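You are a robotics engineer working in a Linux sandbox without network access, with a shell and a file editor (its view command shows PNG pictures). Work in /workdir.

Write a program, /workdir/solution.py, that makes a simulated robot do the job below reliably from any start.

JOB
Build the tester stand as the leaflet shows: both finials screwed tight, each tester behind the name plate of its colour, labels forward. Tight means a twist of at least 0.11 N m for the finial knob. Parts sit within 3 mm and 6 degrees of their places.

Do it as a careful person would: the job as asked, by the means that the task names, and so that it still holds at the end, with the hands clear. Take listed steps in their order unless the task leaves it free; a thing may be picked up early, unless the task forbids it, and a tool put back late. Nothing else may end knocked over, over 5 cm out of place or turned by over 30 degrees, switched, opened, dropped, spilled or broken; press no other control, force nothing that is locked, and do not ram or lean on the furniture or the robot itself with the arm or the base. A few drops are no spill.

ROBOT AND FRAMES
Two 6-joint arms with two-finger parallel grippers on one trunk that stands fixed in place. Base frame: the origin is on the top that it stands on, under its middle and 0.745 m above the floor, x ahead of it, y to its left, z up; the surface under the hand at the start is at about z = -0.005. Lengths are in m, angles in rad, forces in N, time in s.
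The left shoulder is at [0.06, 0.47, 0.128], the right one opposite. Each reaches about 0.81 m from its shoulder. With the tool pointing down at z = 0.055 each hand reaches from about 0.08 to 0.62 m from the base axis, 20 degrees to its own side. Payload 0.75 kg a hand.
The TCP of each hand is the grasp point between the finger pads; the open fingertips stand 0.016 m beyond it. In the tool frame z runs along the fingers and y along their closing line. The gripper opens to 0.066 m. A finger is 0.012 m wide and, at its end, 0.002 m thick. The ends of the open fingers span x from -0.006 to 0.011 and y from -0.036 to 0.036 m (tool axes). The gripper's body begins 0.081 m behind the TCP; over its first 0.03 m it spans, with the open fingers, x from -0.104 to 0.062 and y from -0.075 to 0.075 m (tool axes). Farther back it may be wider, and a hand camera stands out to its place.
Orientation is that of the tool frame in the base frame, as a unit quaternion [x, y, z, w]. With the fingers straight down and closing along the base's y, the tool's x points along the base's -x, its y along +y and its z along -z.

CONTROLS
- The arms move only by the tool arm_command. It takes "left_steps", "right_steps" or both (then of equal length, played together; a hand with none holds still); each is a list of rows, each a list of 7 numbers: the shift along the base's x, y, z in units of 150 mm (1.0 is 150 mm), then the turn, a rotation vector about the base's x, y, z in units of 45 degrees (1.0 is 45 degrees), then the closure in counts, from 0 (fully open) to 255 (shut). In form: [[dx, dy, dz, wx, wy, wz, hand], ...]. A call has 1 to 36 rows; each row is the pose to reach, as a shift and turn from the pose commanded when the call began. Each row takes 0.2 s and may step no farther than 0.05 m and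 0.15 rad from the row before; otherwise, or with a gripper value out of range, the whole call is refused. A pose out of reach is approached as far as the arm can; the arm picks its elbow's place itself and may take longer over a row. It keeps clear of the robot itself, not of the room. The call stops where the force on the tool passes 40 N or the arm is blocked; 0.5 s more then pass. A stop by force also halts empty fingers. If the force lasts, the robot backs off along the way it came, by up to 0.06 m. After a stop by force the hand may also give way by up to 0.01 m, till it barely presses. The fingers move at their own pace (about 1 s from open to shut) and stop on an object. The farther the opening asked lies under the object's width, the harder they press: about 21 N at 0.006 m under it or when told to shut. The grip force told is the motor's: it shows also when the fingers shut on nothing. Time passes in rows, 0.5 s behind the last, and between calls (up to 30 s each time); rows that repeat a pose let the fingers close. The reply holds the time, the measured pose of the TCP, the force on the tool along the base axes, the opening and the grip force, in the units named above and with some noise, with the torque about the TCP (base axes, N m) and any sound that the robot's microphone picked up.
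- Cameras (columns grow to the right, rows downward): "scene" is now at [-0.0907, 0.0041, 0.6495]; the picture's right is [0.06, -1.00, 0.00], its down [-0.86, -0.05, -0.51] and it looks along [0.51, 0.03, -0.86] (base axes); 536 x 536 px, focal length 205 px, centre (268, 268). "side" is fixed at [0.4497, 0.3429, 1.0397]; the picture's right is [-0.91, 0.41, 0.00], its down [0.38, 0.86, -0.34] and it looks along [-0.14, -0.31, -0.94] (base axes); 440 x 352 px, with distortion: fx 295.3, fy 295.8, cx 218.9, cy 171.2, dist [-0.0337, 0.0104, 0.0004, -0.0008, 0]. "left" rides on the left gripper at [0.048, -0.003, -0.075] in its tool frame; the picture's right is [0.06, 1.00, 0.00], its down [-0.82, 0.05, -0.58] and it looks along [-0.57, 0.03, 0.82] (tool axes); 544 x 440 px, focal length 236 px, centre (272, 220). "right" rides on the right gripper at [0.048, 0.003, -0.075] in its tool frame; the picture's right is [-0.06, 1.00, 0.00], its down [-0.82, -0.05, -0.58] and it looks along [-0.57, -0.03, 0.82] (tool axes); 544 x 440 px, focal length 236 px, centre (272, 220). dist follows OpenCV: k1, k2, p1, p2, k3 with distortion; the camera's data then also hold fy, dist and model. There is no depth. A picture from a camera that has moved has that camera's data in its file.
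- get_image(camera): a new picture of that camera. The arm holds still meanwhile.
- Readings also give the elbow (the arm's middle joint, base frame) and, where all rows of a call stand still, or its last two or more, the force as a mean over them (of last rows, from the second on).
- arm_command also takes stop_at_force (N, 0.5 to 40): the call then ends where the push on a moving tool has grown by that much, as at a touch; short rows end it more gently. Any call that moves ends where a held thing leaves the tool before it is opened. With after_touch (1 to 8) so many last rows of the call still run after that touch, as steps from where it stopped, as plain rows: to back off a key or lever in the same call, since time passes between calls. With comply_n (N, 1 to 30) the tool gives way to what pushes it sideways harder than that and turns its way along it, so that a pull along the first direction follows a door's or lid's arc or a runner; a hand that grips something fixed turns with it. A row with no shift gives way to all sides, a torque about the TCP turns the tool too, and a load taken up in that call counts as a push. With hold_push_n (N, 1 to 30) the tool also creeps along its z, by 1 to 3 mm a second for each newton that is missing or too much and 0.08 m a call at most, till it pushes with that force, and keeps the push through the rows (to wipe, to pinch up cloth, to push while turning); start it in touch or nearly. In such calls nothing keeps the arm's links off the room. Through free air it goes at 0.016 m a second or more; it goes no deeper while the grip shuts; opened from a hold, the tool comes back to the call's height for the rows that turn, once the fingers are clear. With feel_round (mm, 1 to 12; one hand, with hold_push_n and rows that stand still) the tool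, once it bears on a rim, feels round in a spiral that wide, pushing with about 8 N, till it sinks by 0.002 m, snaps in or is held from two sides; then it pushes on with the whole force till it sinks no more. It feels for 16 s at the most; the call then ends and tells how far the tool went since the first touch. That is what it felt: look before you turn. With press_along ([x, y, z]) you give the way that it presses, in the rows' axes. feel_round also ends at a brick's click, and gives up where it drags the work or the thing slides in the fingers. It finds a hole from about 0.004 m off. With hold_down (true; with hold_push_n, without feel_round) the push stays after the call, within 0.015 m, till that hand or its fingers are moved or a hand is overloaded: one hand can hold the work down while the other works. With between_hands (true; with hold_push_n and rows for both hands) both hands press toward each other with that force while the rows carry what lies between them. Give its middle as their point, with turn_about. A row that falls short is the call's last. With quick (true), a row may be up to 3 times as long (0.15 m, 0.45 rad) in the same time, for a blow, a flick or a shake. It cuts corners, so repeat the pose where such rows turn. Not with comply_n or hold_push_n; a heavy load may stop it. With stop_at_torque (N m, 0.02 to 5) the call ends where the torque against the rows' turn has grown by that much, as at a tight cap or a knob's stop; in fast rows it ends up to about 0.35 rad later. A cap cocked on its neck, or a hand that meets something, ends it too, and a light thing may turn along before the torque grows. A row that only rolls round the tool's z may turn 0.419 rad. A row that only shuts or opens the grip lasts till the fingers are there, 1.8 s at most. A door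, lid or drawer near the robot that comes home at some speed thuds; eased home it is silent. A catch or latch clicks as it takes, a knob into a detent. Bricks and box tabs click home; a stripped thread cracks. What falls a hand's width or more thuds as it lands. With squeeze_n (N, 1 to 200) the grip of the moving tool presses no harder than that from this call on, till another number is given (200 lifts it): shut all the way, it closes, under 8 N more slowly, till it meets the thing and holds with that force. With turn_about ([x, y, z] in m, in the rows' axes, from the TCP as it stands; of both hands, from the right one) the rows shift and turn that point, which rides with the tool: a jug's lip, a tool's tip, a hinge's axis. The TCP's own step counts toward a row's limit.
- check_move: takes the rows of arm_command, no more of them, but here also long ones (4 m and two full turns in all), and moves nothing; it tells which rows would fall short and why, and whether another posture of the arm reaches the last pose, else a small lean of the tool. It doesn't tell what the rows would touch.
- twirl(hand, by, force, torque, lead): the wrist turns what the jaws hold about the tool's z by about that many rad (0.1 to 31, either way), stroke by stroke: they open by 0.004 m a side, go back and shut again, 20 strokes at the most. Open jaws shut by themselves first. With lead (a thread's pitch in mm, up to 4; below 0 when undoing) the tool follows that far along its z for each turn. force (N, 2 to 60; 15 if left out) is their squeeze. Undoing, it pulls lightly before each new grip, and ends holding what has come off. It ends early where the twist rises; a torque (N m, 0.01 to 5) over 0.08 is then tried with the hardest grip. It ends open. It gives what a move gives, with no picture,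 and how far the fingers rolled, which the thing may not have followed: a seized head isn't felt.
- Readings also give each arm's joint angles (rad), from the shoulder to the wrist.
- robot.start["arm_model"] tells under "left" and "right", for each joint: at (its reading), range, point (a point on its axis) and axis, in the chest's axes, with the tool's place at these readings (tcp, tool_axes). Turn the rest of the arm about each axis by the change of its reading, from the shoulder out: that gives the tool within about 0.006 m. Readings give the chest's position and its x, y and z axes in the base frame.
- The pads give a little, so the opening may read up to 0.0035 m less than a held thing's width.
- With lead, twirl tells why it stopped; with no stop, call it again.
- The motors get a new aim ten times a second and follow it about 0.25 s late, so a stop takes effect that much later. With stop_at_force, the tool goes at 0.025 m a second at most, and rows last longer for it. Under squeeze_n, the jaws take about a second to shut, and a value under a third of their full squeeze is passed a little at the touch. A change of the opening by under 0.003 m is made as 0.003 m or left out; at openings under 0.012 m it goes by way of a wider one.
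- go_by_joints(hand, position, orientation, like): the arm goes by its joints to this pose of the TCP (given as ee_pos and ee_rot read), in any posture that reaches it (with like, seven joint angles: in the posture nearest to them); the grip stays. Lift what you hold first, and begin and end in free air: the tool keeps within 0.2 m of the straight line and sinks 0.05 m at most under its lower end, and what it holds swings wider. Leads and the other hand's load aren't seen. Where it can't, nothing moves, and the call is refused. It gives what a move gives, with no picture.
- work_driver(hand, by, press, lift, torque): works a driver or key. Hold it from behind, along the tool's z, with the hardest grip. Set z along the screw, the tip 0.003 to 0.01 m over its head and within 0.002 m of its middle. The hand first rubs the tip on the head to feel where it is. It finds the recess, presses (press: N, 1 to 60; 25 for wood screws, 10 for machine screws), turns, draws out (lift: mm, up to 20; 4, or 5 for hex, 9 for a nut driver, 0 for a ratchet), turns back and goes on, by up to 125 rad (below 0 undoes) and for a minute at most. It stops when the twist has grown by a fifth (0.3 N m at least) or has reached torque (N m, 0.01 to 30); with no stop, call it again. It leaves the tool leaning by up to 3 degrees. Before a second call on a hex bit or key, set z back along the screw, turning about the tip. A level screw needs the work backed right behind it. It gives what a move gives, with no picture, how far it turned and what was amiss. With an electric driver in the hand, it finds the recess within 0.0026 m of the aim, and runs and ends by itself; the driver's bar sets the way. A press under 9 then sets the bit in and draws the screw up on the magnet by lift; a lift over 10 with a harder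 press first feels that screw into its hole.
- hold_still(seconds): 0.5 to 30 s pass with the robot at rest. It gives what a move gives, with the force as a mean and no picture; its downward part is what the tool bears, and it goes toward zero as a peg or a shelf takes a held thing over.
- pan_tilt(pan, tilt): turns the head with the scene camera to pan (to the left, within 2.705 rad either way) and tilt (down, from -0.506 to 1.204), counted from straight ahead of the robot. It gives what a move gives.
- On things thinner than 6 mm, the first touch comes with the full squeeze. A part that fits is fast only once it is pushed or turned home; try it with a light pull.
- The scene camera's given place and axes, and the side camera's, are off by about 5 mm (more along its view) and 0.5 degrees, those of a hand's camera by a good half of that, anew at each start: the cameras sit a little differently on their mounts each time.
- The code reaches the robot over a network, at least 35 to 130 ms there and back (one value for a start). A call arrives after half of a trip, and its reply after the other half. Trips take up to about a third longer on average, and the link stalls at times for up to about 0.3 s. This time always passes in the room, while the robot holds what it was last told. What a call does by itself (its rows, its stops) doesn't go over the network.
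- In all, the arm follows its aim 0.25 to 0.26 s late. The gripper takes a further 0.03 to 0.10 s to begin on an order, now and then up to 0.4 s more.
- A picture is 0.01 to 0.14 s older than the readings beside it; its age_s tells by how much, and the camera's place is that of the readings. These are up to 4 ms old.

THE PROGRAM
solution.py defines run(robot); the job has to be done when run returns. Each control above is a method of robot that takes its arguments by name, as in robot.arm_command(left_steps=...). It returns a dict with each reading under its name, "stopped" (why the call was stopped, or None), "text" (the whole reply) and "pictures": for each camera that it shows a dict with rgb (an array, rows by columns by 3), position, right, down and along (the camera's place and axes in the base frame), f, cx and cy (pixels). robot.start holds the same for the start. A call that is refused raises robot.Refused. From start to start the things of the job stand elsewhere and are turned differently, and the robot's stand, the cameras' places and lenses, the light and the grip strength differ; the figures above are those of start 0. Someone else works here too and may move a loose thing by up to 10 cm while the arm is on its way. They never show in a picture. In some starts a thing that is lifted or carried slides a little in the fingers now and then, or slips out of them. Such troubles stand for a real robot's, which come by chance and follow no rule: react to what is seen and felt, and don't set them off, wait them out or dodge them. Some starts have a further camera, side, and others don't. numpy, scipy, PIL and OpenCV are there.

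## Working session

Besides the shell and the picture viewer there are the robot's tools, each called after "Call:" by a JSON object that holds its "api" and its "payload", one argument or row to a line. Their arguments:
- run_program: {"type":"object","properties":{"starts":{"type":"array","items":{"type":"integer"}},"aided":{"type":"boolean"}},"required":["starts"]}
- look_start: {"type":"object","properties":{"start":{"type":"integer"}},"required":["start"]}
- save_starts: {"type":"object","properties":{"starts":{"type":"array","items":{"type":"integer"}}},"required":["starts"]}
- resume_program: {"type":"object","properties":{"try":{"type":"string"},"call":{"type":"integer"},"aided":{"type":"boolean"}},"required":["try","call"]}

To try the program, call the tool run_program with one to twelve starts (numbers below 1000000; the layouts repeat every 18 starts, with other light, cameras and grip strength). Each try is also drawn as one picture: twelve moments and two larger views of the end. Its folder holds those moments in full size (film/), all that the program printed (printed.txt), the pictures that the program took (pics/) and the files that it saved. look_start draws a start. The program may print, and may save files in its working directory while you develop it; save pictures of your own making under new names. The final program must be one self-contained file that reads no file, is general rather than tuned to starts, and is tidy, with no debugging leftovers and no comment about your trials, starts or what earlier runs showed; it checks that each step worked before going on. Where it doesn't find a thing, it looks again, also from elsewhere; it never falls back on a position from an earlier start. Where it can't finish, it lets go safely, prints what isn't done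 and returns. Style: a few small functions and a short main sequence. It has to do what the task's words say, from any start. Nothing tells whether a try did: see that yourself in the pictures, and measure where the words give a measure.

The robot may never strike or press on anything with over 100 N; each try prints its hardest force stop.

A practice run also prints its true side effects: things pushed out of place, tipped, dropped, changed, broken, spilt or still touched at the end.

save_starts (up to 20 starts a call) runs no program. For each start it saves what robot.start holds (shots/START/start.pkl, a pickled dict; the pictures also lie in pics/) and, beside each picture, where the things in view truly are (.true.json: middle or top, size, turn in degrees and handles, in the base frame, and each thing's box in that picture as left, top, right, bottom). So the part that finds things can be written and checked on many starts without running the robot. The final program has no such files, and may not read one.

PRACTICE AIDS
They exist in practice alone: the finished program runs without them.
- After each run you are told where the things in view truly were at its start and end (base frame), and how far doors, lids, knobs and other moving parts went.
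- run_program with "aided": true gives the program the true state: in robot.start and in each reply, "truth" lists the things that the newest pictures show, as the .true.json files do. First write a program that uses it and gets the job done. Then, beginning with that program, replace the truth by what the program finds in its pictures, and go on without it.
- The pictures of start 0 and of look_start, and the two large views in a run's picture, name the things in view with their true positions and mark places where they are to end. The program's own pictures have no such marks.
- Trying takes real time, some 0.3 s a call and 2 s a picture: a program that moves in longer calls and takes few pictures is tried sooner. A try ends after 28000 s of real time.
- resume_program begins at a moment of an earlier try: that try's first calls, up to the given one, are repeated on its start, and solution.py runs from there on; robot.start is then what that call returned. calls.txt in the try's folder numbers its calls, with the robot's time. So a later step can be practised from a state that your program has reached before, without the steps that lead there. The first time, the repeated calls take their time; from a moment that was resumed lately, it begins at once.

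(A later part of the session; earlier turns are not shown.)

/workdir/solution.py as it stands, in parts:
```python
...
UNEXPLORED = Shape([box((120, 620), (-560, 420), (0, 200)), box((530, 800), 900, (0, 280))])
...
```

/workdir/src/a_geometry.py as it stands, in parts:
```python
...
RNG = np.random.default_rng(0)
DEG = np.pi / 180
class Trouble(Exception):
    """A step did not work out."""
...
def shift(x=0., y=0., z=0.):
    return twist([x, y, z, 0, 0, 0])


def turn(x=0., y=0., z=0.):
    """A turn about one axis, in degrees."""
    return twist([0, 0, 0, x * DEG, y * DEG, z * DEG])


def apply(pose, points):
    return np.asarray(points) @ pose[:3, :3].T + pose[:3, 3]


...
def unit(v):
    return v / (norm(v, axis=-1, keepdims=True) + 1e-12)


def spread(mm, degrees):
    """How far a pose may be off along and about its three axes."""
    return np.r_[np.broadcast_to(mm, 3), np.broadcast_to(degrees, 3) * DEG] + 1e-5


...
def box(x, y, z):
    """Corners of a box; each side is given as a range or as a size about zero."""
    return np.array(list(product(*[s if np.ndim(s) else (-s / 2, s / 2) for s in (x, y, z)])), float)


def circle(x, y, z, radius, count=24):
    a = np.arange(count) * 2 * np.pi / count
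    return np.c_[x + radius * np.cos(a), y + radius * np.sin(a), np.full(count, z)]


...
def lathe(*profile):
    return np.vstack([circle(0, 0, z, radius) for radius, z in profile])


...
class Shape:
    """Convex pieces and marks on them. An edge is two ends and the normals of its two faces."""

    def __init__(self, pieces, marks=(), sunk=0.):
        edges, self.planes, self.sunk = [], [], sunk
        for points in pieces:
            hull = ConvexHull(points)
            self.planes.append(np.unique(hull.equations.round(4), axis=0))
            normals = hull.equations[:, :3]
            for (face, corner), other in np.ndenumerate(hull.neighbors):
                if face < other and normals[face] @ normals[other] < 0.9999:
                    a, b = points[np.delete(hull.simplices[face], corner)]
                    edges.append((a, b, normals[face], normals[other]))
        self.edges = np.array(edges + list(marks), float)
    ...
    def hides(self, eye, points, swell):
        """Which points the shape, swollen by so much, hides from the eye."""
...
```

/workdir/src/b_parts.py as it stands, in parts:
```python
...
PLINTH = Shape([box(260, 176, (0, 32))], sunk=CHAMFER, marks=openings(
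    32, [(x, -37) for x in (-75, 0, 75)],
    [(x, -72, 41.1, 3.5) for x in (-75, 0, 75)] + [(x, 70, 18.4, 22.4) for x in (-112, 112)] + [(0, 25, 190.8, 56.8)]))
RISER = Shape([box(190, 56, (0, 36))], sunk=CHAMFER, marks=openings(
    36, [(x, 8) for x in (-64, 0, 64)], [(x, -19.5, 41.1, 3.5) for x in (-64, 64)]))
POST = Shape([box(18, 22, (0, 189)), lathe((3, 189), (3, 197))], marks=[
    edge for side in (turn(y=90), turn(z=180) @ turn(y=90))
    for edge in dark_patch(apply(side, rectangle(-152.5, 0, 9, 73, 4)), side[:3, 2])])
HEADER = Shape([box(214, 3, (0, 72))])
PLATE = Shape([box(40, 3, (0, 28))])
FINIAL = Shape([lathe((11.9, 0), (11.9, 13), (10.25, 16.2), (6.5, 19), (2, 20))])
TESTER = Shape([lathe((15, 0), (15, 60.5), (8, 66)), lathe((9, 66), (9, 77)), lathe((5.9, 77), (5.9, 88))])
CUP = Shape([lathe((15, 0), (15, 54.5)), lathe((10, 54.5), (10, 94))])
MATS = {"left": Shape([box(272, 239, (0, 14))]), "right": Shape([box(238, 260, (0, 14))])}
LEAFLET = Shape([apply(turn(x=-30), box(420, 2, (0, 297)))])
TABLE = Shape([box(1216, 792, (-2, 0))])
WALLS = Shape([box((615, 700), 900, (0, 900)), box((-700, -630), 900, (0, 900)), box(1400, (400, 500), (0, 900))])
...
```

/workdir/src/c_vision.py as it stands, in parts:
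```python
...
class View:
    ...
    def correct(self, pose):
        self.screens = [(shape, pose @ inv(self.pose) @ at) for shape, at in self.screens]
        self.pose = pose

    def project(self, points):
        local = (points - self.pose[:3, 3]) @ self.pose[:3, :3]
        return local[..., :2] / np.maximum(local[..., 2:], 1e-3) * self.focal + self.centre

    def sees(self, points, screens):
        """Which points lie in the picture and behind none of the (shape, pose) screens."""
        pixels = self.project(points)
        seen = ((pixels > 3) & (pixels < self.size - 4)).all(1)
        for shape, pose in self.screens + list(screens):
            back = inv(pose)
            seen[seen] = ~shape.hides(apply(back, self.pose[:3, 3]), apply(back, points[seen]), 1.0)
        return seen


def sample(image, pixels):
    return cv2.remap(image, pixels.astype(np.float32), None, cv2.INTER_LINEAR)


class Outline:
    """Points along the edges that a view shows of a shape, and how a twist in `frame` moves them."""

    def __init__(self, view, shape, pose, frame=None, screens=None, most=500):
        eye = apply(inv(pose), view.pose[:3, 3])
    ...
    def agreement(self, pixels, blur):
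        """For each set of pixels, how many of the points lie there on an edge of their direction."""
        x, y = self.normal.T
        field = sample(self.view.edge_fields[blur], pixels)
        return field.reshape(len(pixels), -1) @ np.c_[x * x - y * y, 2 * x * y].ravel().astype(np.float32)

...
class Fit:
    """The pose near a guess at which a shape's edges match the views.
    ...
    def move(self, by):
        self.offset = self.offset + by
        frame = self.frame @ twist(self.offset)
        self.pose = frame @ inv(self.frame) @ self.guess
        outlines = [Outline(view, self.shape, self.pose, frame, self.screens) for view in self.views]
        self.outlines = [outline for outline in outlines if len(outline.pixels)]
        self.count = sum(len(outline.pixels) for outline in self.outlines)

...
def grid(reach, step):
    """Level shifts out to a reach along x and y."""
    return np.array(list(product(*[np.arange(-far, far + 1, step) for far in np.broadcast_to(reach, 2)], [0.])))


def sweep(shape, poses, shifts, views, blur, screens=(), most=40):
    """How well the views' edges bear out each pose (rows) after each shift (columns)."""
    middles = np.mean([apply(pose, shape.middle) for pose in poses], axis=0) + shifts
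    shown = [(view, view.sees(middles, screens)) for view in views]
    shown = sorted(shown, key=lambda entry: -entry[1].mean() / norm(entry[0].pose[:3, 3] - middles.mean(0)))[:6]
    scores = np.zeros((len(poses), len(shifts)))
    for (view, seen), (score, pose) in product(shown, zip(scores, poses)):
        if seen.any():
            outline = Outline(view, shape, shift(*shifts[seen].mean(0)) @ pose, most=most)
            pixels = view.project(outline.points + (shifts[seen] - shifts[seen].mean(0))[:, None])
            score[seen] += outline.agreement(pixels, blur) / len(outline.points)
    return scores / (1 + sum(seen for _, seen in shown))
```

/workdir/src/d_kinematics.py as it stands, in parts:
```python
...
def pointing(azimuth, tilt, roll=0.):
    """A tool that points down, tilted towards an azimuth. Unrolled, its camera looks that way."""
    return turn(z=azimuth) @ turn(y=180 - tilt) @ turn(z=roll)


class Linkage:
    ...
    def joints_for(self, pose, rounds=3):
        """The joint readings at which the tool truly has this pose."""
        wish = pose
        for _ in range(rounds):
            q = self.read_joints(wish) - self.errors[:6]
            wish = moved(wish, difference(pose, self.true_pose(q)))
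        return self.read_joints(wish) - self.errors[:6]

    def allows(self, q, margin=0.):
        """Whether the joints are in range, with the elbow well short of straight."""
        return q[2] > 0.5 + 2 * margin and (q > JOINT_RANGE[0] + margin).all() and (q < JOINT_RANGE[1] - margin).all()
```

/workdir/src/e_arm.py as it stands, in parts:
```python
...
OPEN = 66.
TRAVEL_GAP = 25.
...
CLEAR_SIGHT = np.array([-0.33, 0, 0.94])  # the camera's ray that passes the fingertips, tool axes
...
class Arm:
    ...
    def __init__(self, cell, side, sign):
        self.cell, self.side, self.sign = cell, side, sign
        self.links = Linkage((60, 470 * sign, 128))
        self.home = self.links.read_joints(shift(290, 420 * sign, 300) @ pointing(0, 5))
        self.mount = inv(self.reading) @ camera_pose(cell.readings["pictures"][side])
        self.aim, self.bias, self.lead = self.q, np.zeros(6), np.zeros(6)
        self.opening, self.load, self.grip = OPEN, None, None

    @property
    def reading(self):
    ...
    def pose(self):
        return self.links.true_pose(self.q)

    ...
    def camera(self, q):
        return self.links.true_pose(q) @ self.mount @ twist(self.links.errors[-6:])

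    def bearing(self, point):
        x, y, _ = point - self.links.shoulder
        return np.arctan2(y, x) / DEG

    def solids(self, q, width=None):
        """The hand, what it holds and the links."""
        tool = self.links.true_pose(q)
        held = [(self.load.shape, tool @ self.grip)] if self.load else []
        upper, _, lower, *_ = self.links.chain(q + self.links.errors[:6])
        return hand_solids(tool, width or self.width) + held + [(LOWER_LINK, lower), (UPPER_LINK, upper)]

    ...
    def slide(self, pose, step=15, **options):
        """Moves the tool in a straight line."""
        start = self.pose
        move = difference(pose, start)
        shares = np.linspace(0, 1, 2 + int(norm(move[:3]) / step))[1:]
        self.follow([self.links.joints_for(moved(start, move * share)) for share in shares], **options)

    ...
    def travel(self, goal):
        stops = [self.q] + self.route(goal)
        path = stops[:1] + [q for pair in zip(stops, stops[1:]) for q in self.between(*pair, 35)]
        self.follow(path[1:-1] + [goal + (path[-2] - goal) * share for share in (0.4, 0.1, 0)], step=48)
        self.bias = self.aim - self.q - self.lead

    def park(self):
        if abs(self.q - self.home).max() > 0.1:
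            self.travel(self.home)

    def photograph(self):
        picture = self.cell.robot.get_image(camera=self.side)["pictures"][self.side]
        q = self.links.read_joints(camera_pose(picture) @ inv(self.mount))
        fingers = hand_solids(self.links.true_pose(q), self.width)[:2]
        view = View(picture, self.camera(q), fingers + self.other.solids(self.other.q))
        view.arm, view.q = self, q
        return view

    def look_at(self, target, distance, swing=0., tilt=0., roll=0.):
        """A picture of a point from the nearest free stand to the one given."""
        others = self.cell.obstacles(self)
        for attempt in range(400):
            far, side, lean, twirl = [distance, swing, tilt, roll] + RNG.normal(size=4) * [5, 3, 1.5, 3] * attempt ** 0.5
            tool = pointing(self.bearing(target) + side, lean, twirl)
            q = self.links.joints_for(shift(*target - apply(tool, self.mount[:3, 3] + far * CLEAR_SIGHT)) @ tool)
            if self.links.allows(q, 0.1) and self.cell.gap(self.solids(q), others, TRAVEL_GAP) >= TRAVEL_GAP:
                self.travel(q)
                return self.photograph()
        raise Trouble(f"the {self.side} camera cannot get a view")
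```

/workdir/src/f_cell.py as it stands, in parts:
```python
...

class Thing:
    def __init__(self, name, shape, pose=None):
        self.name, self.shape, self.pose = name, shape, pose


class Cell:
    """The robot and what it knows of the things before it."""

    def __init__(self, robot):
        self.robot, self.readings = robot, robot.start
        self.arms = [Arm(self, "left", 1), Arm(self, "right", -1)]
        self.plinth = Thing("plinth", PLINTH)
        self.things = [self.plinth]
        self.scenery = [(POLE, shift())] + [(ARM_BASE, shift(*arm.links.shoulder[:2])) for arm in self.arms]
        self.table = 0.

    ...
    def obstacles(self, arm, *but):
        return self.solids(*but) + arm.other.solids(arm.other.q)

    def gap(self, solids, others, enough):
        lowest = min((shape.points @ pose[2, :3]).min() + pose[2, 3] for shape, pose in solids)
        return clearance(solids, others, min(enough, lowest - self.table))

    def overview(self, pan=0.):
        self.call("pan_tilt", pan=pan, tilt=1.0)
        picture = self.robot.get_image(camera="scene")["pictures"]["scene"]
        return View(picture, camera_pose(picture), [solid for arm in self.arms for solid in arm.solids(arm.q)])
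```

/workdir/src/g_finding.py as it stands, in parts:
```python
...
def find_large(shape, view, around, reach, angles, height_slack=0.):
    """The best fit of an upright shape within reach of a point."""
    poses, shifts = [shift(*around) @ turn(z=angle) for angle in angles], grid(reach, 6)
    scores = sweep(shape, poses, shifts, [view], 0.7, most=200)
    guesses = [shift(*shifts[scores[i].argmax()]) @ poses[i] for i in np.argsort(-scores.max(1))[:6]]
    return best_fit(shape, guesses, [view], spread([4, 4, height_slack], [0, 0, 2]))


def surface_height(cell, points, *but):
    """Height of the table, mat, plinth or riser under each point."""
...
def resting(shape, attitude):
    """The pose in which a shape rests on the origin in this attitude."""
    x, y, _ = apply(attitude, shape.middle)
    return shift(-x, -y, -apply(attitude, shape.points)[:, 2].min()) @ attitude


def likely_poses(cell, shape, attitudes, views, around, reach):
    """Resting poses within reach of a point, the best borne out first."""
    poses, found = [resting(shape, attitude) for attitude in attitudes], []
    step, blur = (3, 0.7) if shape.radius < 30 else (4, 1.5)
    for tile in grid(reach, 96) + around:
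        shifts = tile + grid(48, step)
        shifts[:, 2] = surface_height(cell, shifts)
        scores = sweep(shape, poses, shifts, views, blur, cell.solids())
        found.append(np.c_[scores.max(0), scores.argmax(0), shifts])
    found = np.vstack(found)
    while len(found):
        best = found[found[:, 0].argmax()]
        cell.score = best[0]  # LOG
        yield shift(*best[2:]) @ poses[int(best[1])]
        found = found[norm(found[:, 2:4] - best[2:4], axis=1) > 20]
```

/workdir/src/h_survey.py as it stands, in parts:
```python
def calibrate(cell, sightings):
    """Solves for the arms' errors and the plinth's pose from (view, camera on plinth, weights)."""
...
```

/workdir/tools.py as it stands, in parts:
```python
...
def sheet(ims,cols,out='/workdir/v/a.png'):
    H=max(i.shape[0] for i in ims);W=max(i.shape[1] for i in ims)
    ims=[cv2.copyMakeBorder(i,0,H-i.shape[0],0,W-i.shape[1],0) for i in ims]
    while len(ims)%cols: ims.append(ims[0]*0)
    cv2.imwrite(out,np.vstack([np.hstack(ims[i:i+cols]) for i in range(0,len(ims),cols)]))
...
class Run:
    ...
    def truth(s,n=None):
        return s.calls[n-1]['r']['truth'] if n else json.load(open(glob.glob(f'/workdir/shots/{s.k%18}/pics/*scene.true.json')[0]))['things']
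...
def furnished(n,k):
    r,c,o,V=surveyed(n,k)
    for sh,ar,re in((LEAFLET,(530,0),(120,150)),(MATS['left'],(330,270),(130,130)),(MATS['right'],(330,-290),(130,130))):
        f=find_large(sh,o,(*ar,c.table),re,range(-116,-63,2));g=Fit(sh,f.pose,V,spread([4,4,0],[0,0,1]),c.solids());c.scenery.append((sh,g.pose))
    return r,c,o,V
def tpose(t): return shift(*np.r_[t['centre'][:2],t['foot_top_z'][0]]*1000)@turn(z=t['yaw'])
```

```bash
cd /workdir && sed -i 's/box(272, 239, (0, 14))/box(239, 271, (0, 14))/' src/b_parts.py && cat > t4.py <<'E'
from tools import *
def col(v,P,scr):
    s=v.sees(P,scr);return sample(v.rgb,v.project(P[s])[None])[0] if s.any() else np.zeros((0,3))
for n,k in[(7,1)]+[(8,k) for k in(7,10,13,14,15,0,2,3,8)]:
    r,c,o,V=furnished(n,k);T=r.truth();G=c.plinth.pose@inv(tpose(T[0]));W={}
    for s in('left','right'):
        w=np.array([np.median(x,0) for v in V if v.side==s for x in [col(v,apply(c.plinth.pose,grid((120,80),10)+[0,0,34]),[])] if len(x)>100]);W[s]=np.median(w,0)
        print(k,s,W[s].round(),(w.mean(1)/W[s].mean()).min().round(2),(w.mean(1)/W[s].mean()).max().round(2),end='; ')
    out=[]
    items=[(t['name'][-4:],G@tpose(t),{'ster':lathe((8,8),(8,16),(10,58)),'late':box(30,0,(14,25)),' cup':lathe((5,10),(5,20)),'post':box(6,6,(40,100)),'iser':box(100,20,(10,30)),'card':box(100,0,(50,65))}[t['name'][-4:]]) for t in T[1:]]
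    import itertools
    items+=[('fin',g,lathe((6,10))) for g in itertools.islice(likely_poses(c,FINIAL,[turn(),turn(x=180)],V,[300,-240,0],192),2)]
    for nm,p,P in sorted(items,key=lambda e:e[0]):
        x=np.vstack([col(v,apply(p,P),[])/W[v.side] for v in V if norm(v.pose[:3,3]-p[:3,3])<480])
        h=cv2.cvtColor(np.float32([[np.median(x,0)]]),cv2.COLOR_RGB2HSV)[0,0] if len(x) else np.zeros(3);out.append('%s %d/%d/%d'%(nm,h[0],h[1]*100,h[2]*100))
    print([(inv(c.scenery[-2][1])@G@tpose(t))[:2,3].round() for t in T if 'card' in t['name']],'\n   ',' '.join(out))
E
export OMP_NUM_THREADS=1; python3 t4.py
```

```text
1 left [187. 199. 175.] 0.8 1.05; 1 right [193. 181. 166.] 0.92 1.06; [array([  0., 108.])] 
     cup 227/47/11 card 260/21/24 fin 42/63/62 fin 43/64/59 iser 19/40/48 late 36/51/68 late 333/36/76 late 131/26/63 late 211/55/86 late 255/43/68 post 44/55/25 post 59/54/20 ster 48/54/61 ster 337/39/64 ster 94/32/50 ster 210/42/69 ster 259/41/64
7 left [195. 183. 167.] 0.81 1.09; 7 right [182. 170. 146.] 0.94 1.06; [array([ -0., 105.])] 
     cup 226/12/21 card 287/15/19 fin 44/68/64 fin 44/64/62 iser 19/36/35 late 39/75/56 late 330/39/68 late 115/39/40 late 212/63/69 late 255/50/54 post 30/72/40 post 47/60/28 ster 35/61/70 ster 328/31/62 ster 99/46/48 ster 209/35/59 ster 265/34/64
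10 left [221. 206. 184.] 0.92 1.11; 10 right [243. 251. 213.] 0.94 1.05; [array([  2., 108.])] 
     cup 220/43/12 card 271/21/21 fin 44/59/63 fin 43/62/55 iser 23/41/39 late 35/60/49 late 339/42/61 late 116/36/45 late 213/64/64 late 257/49/47 post 34/60/35 post 57/42/22 ster 41/49/63 ster 342/25/55 ster 90/29/55 ster 203/35/56 ster 269/27/50
13 left [191. 185. 160.] 0.76 1.1; 13 right [192. 182. 163.] 0.91 1.12; [array([ -0., 106.])] 
     cup 233/6/17 card 277/20/14 fin 44/58/53 fin 43/55/54 iser 24/45/30 late 41/73/45 late 342/41/63 late 115/40/46 late 213/61/81 late 256/50/47 post 32/58/30 post 44/48/23 ster 42/53/51 ster 343/22/53 ster 88/33/49 ster 209/49/53 ster 259/40/43
14 left [171. 165. 149.] 0.81 1.06; 14 right [192. 182. 154.] 0.95 1.07; [array([  0., 107.])] 
     cup 210/8/17 card 260/23/20 fin 45/67/62 fin 44/70/62 iser 23/40/39 late 38/64/58 late 329/41/62 late 113/39/55 late 210/61/70 late 253/48/59 post 40/51/29 post 65/50/22 ster 40/62/60 ster 329/28/53 ster 101/29/56 ster 206/65/50 ster 277/27/47
15 left [185. 187. 160.] 0.9 1.11; 15 right [199. 185. 177.] 0.97 1.1; [array([ -2., 104.])] 
     cup 230/8/22 card 277/12/27 fin 43/66/62 fin 56/46/18 iser 19/38/38 late 37/65/39 late 324/39/44 late 168/33/32 late 210/67/49 late 254/53/38 post 43/61/25 post 0/0/0 ster 0/0/0 ster 335/27/49 ster 0/0/0 ster 206/33/42 ster 270/25/45
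0 left [167. 175. 156.] 0.76 1.08; 0 right [185. 184. 152.] 0.99 1.14; [array([ -2., 104.])] 
     cup 0/0/0 card 264/26/23 fin 41/54/71 fin 312/17/43 iser 23/50/31 late 38/69/44 late 333/40/56 late 163/34/31 late 214/62/60 late 250/49/42 post 34/65/37 post 0/0/0 ster 0/0/0 ster 334/35/54 ster 0/0/0 ster 216/25/38 ster 291/20/45
2 left [177. 184. 169.] 0.81 1.07; 2 right [180. 176. 159.] 0.94 1.22; [array([ -1., 105.])] 
     cup 0/0/0 card 247/21/21 fin 39/57/64 fin 39/63/56 iser 16/33/40 late 37/72/44 late 331/43/51 late 121/39/37 late 210/68/53 late 251/50/48 post 37/64/37 post 0/0/0 ster 0/0/0 ster 340/37/56 ster 0/0/0 ster 207/37/52 ster 259/33/39
3 left [198. 192. 169.] 0.81 1.06; 3 right [188. 169. 172.] 0.94 1.01; [array([ -2., 104.])] 
     cup 0/0/0 card 264/27/24 fin 44/56/64 fin 48/60/21 iser 19/41/37 late 37/62/46 late 332/41/60 late 152/37/35 late 213/64/64 late 251/51/49 post 38/76/33 post 0/0/0 ster 0/0/0 ster 347/35/59 ster 0/0/0 ster 216/27/45 ster 261/29/44
8 left [195. 176. 160.] 0.84 1.12; 8 right [188. 168. 151.] 0.89 1.05; [array([ -1., 104.])] 
     cup 34/62/33 card 316/17/21 fin 47/44/20 fin 41/57/59 iser 17/43/42 late 36/65/43 late 319/35/47 late 127/31/30 late 207/59/47 late 251/46/42 post 38/66/38 post 0/0/0 ster 37/57/81 ster 338/36/64 ster 0/0/0 ster 220/30/50 ster 267/32/49
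```

```bash
cd /workdir && python3 - <<'E'
s=open('src/a_geometry.py').read()
s=s.replace('''    """Convex pieces and marks on them. An edge is two ends and the normals of its two faces."""

    def __init__(self, pieces, marks=(), sunk=0.):
        edges, self.planes, self.sunk = [], [], sunk
''','''    """Convex pieces, marks on them and inner points (`core`) at which the thing's colour shows.

    An edge is two ends and the normals of its two faces.
    """

    def __init__(self, pieces, core=None, marks=(), sunk=0.):
        edges, self.planes, self.core, self.sunk = [], [], core, sunk
''')
open('src/a_geometry.py','w').write(s)
s=open('src/b_parts.py').read()
s=s.replace("Shape([box(190, 56, (0, 36))], sunk","Shape([box(190, 56, (0, 36))], box(100, 20, (10, 30)), sunk")
s=s.replace("lathe((3, 189), (3, 197))], marks","lathe((3, 189), (3, 197))], box(8, 12, (90, 170)), marks")
s=s.replace("Shape([box(214, 3, (0, 72))])","Shape([box(214, 3, (0, 72))], box(190, 0, (20, 66)))")
s=s.replace("Shape([box(40, 3, (0, 28))])","Shape([box(40, 3, (0, 28))], box(33, 0, (14, 25)))")
s=s.replace("(6.5, 19), (2, 20))])","(6.5, 19), (2, 20))], circle(0, 0, 10, 6, 6))")
s=s.replace("lathe((5.9, 77), (5.9, 88))])","lathe((5.9, 77), (5.9, 88))],\n               box(14, 14, (12, 56)))")
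s=s.replace("lathe((10, 54.5), (10, 94))])","lathe((10, 54.5), (10, 94))], box(12, 12, (8, 25)))")
open('src/b_parts.py','w').write(s)
s=open('src/c_vision.py').read()
s=s.replace('''        return seen


def sample''','''        return seen

    def likeness(self, points, hue):
        """How well each row of points shows this hue, or black if it is None."""
        h, s, v = cv2.split(cv2.cvtColor(sample(self.rgb, self.project(points)) / self.arm.white, cv2.COLOR_RGB2HSV))
        if hue is None:
            return np.clip((0.4 - v) / 0.15, 0, 1).mean(1)
        return (np.clip(s / 0.3, 0, 1) * np.exp(-(((h - hue + 180) % 360 - 180) / 30) ** 4)).mean(1)


def sample''')
s=s.replace("def sweep(shape, poses, shifts, views, blur, screens=(), most=40):","def sweep(shape, poses, shifts, views, blur, most, screens=(), hues=()):")
s=s.replace('''            score[seen] += outline.agreement(pixels, blur) / len(outline.points)
''','''            colour = np.prod([0.2 + view.likeness(apply(pose, shape.core) + shifts[seen, None], hue) for hue in hues], axis=0)
            score[seen] += colour * outline.agreement(pixels, blur) / len(outline.points)
''')
open('src/c_vision.py','w').write(s)

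s=open('src/e_arm.py').read()
s=s.replace("        self.opening, self.load, self.grip = OPEN, None, None\n","        self.opening, self.load, self.grip = OPEN, None, None\n        self.white = np.full(3, 180, np.float32)\n")
s=s[:s.index("    def look_at")]+'''    def look_at(self, target, distance, swing=0., tilt=0., roll=0.):
        """A picture of a point from the nearest free stand to the one given."""
        others = self.cell.obstacles(self)
        self.opening = OPEN
        for attempt in range(600):
            far, side, lean, spin = [distance, swing, tilt, roll] + RNG.normal(size=4) * [5, 4, 2, 4] * attempt ** 0.5
            tool = pointing(self.bearing(target) + side, lean, spin)
            q = self.links.joints_for(shift(*target - apply(tool, self.mount[:3, 3] + far * CLEAR_SIGHT)) @ tool, 0)
            if self.links.allows(q, 0.1) and self.cell.gap(self.solids(q, OPEN), others, TRAVEL_GAP) >= TRAVEL_GAP:
                eye = self.camera(q)[:3, 3]
                sight = [eye, target + 35 * unit(eye - target)]
                if attempt > 300 or not any(shape.hides(apply(inv(pose), eye), apply(inv(pose), sight[1:]), 5)
                                            for shape, pose in others if shape is not UNEXPLORED):
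                    self.travel(q)
                    return self.photograph()
        raise Trouble(f"the {self.side} camera cannot get a view")
'''
open('src/e_arm.py','w').write(s)

s=open('src/f_cell.py').read()
s=s.replace(s[s.index("class Thing"):s.index("class Cell")],'''HUES = {"amber": 38, "pink": 335, "green": 112, "blue": 208, "purple": 260}
BRASS, WALNUT, BLACK = 43, 20, None
POCKET_DEPTH, SOCKET_DEPTH, GROOVE_DEPTH, SLOT_DEPTH, WELL_DEPTH, STUD_LENGTH = 6, 20, 73, 10, 14, 8


class Thing:
    """A part: where it is, and its seat, which lies `depth` deep under a point of its base."""

    def __init__(self, name, shape, hue=None, base=None, at=(0, 0, 0), depth=0):
        self.name, self.shape, self.hue = name, shape, hue
        self.base, self.seat, self.depth = base, shift(*at) @ shift(z=-depth), depth
        self.pose, self.sunk, self.holder, self.done = None, 0, None, False
        self.views = []


''')
s=s.replace('''        self.plinth = Thing("plinth", PLINTH)
        self.things = [self.plinth]
''','''        plinth = self.plinth = Thing("plinth", PLINTH)
        riser = self.riser = Thing("riser", RISER, WALNUT, plinth, (0, 25, 32), POCKET_DEPTH)
        self.posts = [Thing(f"{side} post", POST, BRASS, plinth, (x, 70, 32), SOCKET_DEPTH)
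                      for side, x in (("left", -112), ("right", 112))]
        self.header = Thing("header card", HEADER, BLACK, plinth, (0, 70, 221 - SOCKET_DEPTH), GROOVE_DEPTH)
        self.finials = [Thing(f"finial of the {post.name}", FINIAL, BRASS, post, (0, 0, 197), STUD_LENGTH)
                        for post in self.posts]
        back, front = {"blue": -64, "purple": 64}, {"amber": -75, "pink": 0, "green": 75}
        self.plates = [Thing(f"{colour} plate", PLATE, HUES[colour], base, (x, y, z), SLOT_DEPTH)
                       for row, base, y, z in ((back, riser, -19.5, 36), (front, plinth, -72, 32))
                       for colour, x in reversed(row.items())]
        self.testers = [Thing(f"{colour} tester", TESTER, HUES[colour], base, (x, y, z), WELL_DEPTH)
                        for row, base, y, z in ((back, riser, 8, 36), (front, plinth, -37, 32))
                        for colour, x in row.items()]
        self.cup = Thing("blotter cup", CUP, BLACK, riser, (0, 8, 36), WELL_DEPTH)
        self.things = [plinth, riser, *self.posts, self.header, *self.finials, *self.plates,
                       self.testers[0], self.cup, *self.testers[1:]]
''')
s=s.replace('''    def overview''','''    def move(self, thing, pose):
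        """Notes a thing's new pose; what it holds goes with it."""
        for other in self.things:
            if other.holder is thing:
                self.move(other, pose @ inv(thing.pose) @ other.pose)
        thing.pose = pose

    def overview''')
open('src/f_cell.py','w').write(s)

s=open('src/g_finding.py').read()
s=s.replace("[view], 0.7, most=200)","[view], 0.7, 200)")
s=s[:s.index('def likely_poses')]+'''def attitudes(shape, step):
    """The ways in which a shape can stand, and those in which it can lie."""
    headings = [turn(z=angle) for angle in range(0, 360, step)]
    standing = {TESTER: [turn()], CUP: [turn()], FINIAL: [turn(), turn(x=180)], RISER: headings}
    return standing.get(shape, []), [level @ turn(x=-90) for level in headings]


def likely_poses(cell, thing, poses, views, around, reach):
    """The four shifts of these poses, within reach of a point, that the views bear out best."""
    step, blur = (3, 0.7) if thing.shape.radius < 30 else (4, 1.5)
    found = []
    for tile in grid(reach, 96) + around:
        shifts = tile + grid(48, step)
        shifts[:, 2] = surface_height(cell, shifts)
        scores = sweep(thing.shape, poses, shifts, views, blur, 40, cell.solids(), [thing.hue])
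        found.append(np.c_[scores.max(0), scores.argmax(0), shifts])
    found = np.vstack(found)
    for _ in range(4):
        best = found[found[:, 0].argmax()]
        yield shift(*best[2:]) @ poses[int(best[1])]
        found = found[norm(found[:, 2:4] - best[2:4], axis=1) > 20]


def showing(cell, thing, pose, views):
    """The nearest views that would show the thing at this pose."""
    core = apply(pose, thing.shape.core)
    views = [view for view in views if view.sees(core, cell.solids(thing)).mean() > 0.4]
    return sorted(views, key=lambda view: norm(view.pose[:3, 3] - core[0]))[:6]


def confirm(cell, thing, guesses, views, slack):
    """Takes the guess for the thing's pose at which outline and colour fit best, if they fit."""
    best = 0.4
    for guess in guesses:
        near = showing(cell, thing, guess, views)
        fit = Fit(thing.shape, guess, near, slack, cell.solids(thing), guess @ shift(*thing.shape.middle))
        colour = sum(view.likeness(apply(fit.pose, [thing.shape.core]), thing.hue)[0] for view in near) / (len(near) + 0.1)
        log("   ", thing.name, "colour %.2f" % colour, len(near), fit.pose[:3, 3], fit.pose[2, 2].round(2))  # LOG
        if fit.quality * min(1, colour / 0.35) > best:
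            best, thing.pose, thing.views = fit.quality * min(1, colour / 0.35), fit.pose, near
    return best > 0.4


def find(cell, thing, views, around, reach):
    """Looks for a loose thing in the views."""
    thing.pose, thing.sunk, thing.holder, thing.done = None, 0, None, False
    for group in filter(None, attitudes(thing.shape, 10)):
        guesses = list(likely_poses(cell, thing, [resting(thing.shape, one) for one in group], views, around, reach))
        if thing.shape is RISER:
            guesses += [guess @ turn(z=180) for guess in guesses]
        if confirm(cell, thing, guesses, views, spread(2, [2, 2, 0 if thing.shape in ROUND else 3])):
            return True
    return False
'''
open('src/g_finding.py','w').write(s)
s=open('src/b_parts.py').read()
s=s.replace("MATS = ","ROUND = (FINIAL, TESTER, CUP)\nMATS = ")
s=s.replace("POLE = ","UNEXPLORED = Shape([box((120, 620), (-400, 400), (0, 200)), box((300, 620), (-560, 0), (0, 200)), box((530, 800), 900, (0, 280))])\nPOLE = ")
open('src/b_parts.py','w').write(s)
s=open('src/h_survey.py').read()
s='''

# ---------------------------------------------------------------- the first look round

# Camera stands: distance, swing, tilt and roll, after the point looked at where there is one.
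CALIBRATION_STANDS = [(340, 0, 10, 0), (340, 50, 15, 0), (350, -50, 20, 30), (360, 0, 25, -80), (330, 0, 10, 110), (380, 20, 35, 10)]
SURVEY_STANDS = {
    "left": [((300, 260, 0), 350, 30, 0), ((300, 260, 0), 350, -30, 0), ((450, 200, 0), 370, 20, 10)],
    "right": [((200, -230, 0), 350, 20, -20), ((420, -230, 0), 360, -20, 0), ((480, -380, 0), 370, 0, 5),
              ((330, -330, 0), 350, 60, -5), ((300, -450, 0), 370, -80, 10), ((330, -300, 0), 400, -70, 22)]}
# The slots of the two trays, and the way that the stand faces the robot.
POST_SLOTS, HEADER_SLOTS = [(-75, 100), (75, 100)], [(0, 106)]
PLATE_SLOTS = [(-72, -41), (0, -41), (72, -41), (-40, -106), (40, -106)]
FACING = -90
ROUGHLY_FACING = range(FACING - 30, FACING + 31, 2)


def find_plinth(cell):
    """Finds the plinth and the table in the head's picture, which it returns."""
    for pan in (0., 0.3, -0.3):
        view = cell.overview(pan)
        fit = find_large(PLINTH, view, (300, 0, -5), (150, 200), range(0, 360, 5), height_slack=6)
        if fit.quality > 0.5:
            cell.plinth.pose = fit.pose
            cell.scenery.append((WALLS, find_large(TABLE, view, (310, 0, fit.pose[2, 3]), (120, 160), range(-105, -74)).pose))
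            return view
    raise Trouble("the plinth is not to be seen")


def sight_plinth(cell, view, slack):
    fit = Fit(PLINTH, cell.plinth.pose, [view], slack, frame=view.pose)
    if fit.quality < 0.55 or fit.count < 120:
        return []
    doubt = 9 * inv(fit.information + 1e-6 * np.eye(6)) + np.diag(spread(0.3, 0.06) ** 2)
    return [(view, inv(fit.pose) @ view.pose, np.linalg.cholesky(inv(doubt)).T)]
'''+s+'''

def look_round(cell):
    """Calibrates both arms on the plinth and returns their views of the whole table."""
    sightings, views = [], []
    for arm in cell.arms:
        for stand in CALIBRATION_STANDS * 2:
            if sum(view.arm is arm for view, *_ in sightings) < len(CALIBRATION_STANDS):
                views.append(arm.look_at(apply(cell.plinth.pose, PLINTH.middle * 2), *stand))
                sightings += sight_plinth(cell, views[-1], spread(8, 3.5))
                calibrate(cell, sightings)
        for target, *stand in SURVEY_STANDS[arm.side]:
            views.append(arm.look_at(np.array(target), *stand))
            sightings += sight_plinth(cell, views[-1], spread(3, 0.7))
        arm.park()
        tops = [sample(view.rgb, view.project(apply(view.pose @ inv(seen), [grid((120, 80), 10) + [0, 0, 32]])))[0]
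                for view, seen, _ in sightings if view.arm is arm]
        if len(tops) < 5:
            raise Trouble(f"the {arm.side} camera does not make out the plinth")
        arm.white = np.percentile(np.vstack(tops[:5]), 60, axis=0).astype(np.float32)
    log("calibration", calibrate(cell, sightings).std(1).round(1))  # LOG
    calibrate(cell, sightings)
    for view in views:
        view.correct(view.arm.camera(view.q))
    return views


def survey(cell):
    """Finds the furniture and the parts; a part that is not found keeps no pose."""
    cell.scenery.insert(0, (UNEXPLORED, shift()))
    for arm in cell.arms:
        arm.slide(shift(z=50) @ arm.pose)
    for arm in cell.arms:
        arm.park()
    overview = find_plinth(cell)
    first_guess = cell.plinth.pose
    views = look_round(cell)
    correction = cell.plinth.pose @ inv(first_guess)
    overview.correct(correction @ overview.pose)
    cell.scenery = cell.scenery[1:-1] + [(WALLS, correction @ cell.scenery[-1][1])]
    cell.table = cell.plinth.pose[2, 3]
    for shape, x, y in ((LEAFLET, 530, 0), (MATS["left"], 330, 270), (MATS["right"], 330, -290)):
        rough = find_large(shape, overview, (x, y, cell.table), 150, ROUGHLY_FACING)
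        cell.scenery.append((shape, Fit(shape, rough.pose, views, spread([5, 5, 0], [0, 0, 1]), cell.solids()).pose))
    for things, side, slots in ((cell.posts, "right", POST_SLOTS), ([cell.header], "left", HEADER_SLOTS),
                                (cell.plates, "left", PLATE_SLOTS)):
        free = [dict(cell.scenery)[MATS[side]] @ shift(x, y, 14 - SLOT_DEPTH) for x, y in slots]
        for thing in things:
            if confirm(cell, thing, free[:1] if thing.shape is POST else free, views, spread([1.5, 1.5, 0.5], 0.7)):
                thing.sunk = SLOT_DEPTH
                free = [slot for slot in free if norm(slot[:3, 3] - thing.pose[:3, 3]) > 15]
    find(cell, cell.riser, views, (340, 300, 0), (144, 192))
    for thing in (*cell.testers, cell.cup, *cell.finials):
        find(cell, thing, views, (340, -180, 0), (240, 384))
'''
open('src/h_survey.py','w').write(s)
E
cat >> tools.py <<'E'
def log(*a): pass
E
cat > t4.py <<'E'
from tools import *
import time,tools
src=open('src/h_survey.py').read();exec('def rest(cell,views):\n'+src[src.index('    for things, side, slots'):])
for n,k in[(7,1)]+[(8,k) for k in(7,10,13,14)]:
    r,c,o,V=furnished(n,k);T=r.truth();G=c.plinth.pose@inv(tpose(T[0]));t0=time.time()
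    for a in c.arms: a.white=np.percentile(np.vstack([sample(v.rgb,v.project(apply(c.plinth.pose,[grid((120,80),10)+[0,0,32]])))[0] for v in V if v.arm is a][:5]),60,axis=0).astype('f4')
    rest(c,V);C=apply(G,np.array([t['centre'] for t in T])*1000)
    print(k,round(time.time()-t0),[(t.name[:8],None if t.pose is None else float(norm(C-apply(t.pose,t.shape.middle),axis=1).min().round(1))) for t in c.things if t.shape is not FINIAL],[t.pose[:3,3] for t in c.finials])
    if k in(1,13):
        ims=[]
        for t in c.testers:
            tr=T[norm(C-apply(t.pose,t.shape.middle),axis=1).argmin()];a,z=np.meshgrid(np.arange(-180,180,2)*DEG,np.arange(62,10,-.5))
            for v in (t.views*2)[:6]:
                p=shift(*t.pose[:3,3])@turn(z=tr['yaw']);P=apply(p,np.dstack([15*np.sin(a),-15*np.cos(a),z]));nn=apply(p,np.dstack([np.sin(a),-np.cos(a),0*z]))-p[:3,3]
                ims.append((sample(v.rgb,v.project(P))[:,:,::-1]*((nn*unit(v.pose[:3,3]-P)).sum(2,keepdims=True)>0)).astype('u1'))
        sheet(ims,6,'v/a.png')
E
export OMP_NUM_THREADS=1; python3 t4.py
```

```text
1 34 [('plinth', 0.0), ('riser', 0.9), ('left pos', 1.3), ('right po', 1.1), ('header c', 1.2), ('purple p', 1.0), ('blue pla', 1.9), ('green pl', 1.9), ('pink pla', 1.7), ('amber pl', 1.3), ('blue tes', 1.1), ('blotter ', 2.1), ('purple t', 1.0), ('amber te', 1.2), ('pink tes', 0.6), ('green te', 1.2)] [array([ 174.52, -264.65,    9.51]), array([ 200.6 , -452.07,    3.4 ])]
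7 51 [('plinth', 0.0), ('riser', 2.2), ('left pos', 1.8), ('right po', 1.4), ('header c', 2.0), ('purple p', 1.3), ('blue pla', 2.4), ('green pl', 1.6), ('pink pla', 1.9), ('amber pl', 1.4), ('blue tes', 2.3), ('blotter ', 3.5), ('purple t', 1.7), ('amber te', 2.4), ('pink tes', 1.0), ('green te', 2.0)] [array([ 288.5 , -317.92,    6.54]), array([ 330.8 , -218.38,    7.28])]
10 38 [('plinth', 0.0), ('riser', 1.9), ('left pos', 1.5), ('right po', 2.3), ('header c', 2.1), ('purple p', 1.5), ('blue pla', 1.5), ('green pl', 2.1), ('pink pla', 1.0), ('amber pl', 1.6), ('blue tes', 1.8), ('blotter ', 2.5), ('purple t', 1.5), ('amber te', 2.1), ('pink tes', 1.6), ('green te', 1.8)] [array([ 224.15, -288.9 ,   14.66]), array([ 362.59, -150.6 ,   19.61])]
13 51 [('plinth', 0.0), ('riser', 0.8), ('left pos', 0.4), ('right po', 0.4), ('header c', 1.4), ('purple p', 0.8), ('blue pla', 0.7), ('green pl', 0.9), ('pink pla', 0.8), ('amber pl', 0.3), ('blue tes', 1.1), ('blotter ', 1.1), ('purple t', 0.3), ('amber te', 1.0), ('pink tes', 0.7), ('green te', 0.5)] [array([ 284.81, -205.86,   10.5 ]), array([ 223.08, -216.81,   10.33])]
14 50 [('plinth', 0.0), ('riser', 1.2), ('left pos', 1.6), ('right po', 3.1), ('header c', 0.9), ('purple p', 0.8), ('blue pla', 0.8), ('green pl', 1.2), ('pink pla', 0.5), ('amber pl', 0.5), ('blue tes', 2.1), ('blotter ', 4.1), ('purple t', 1.9), ('amber te', 2.6), ('pink tes', 1.9), ('green te', 2.7)] [array([ 256.72, -177.78,    4.68]), array([ 300.43, -375.05,    5.32])]
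```

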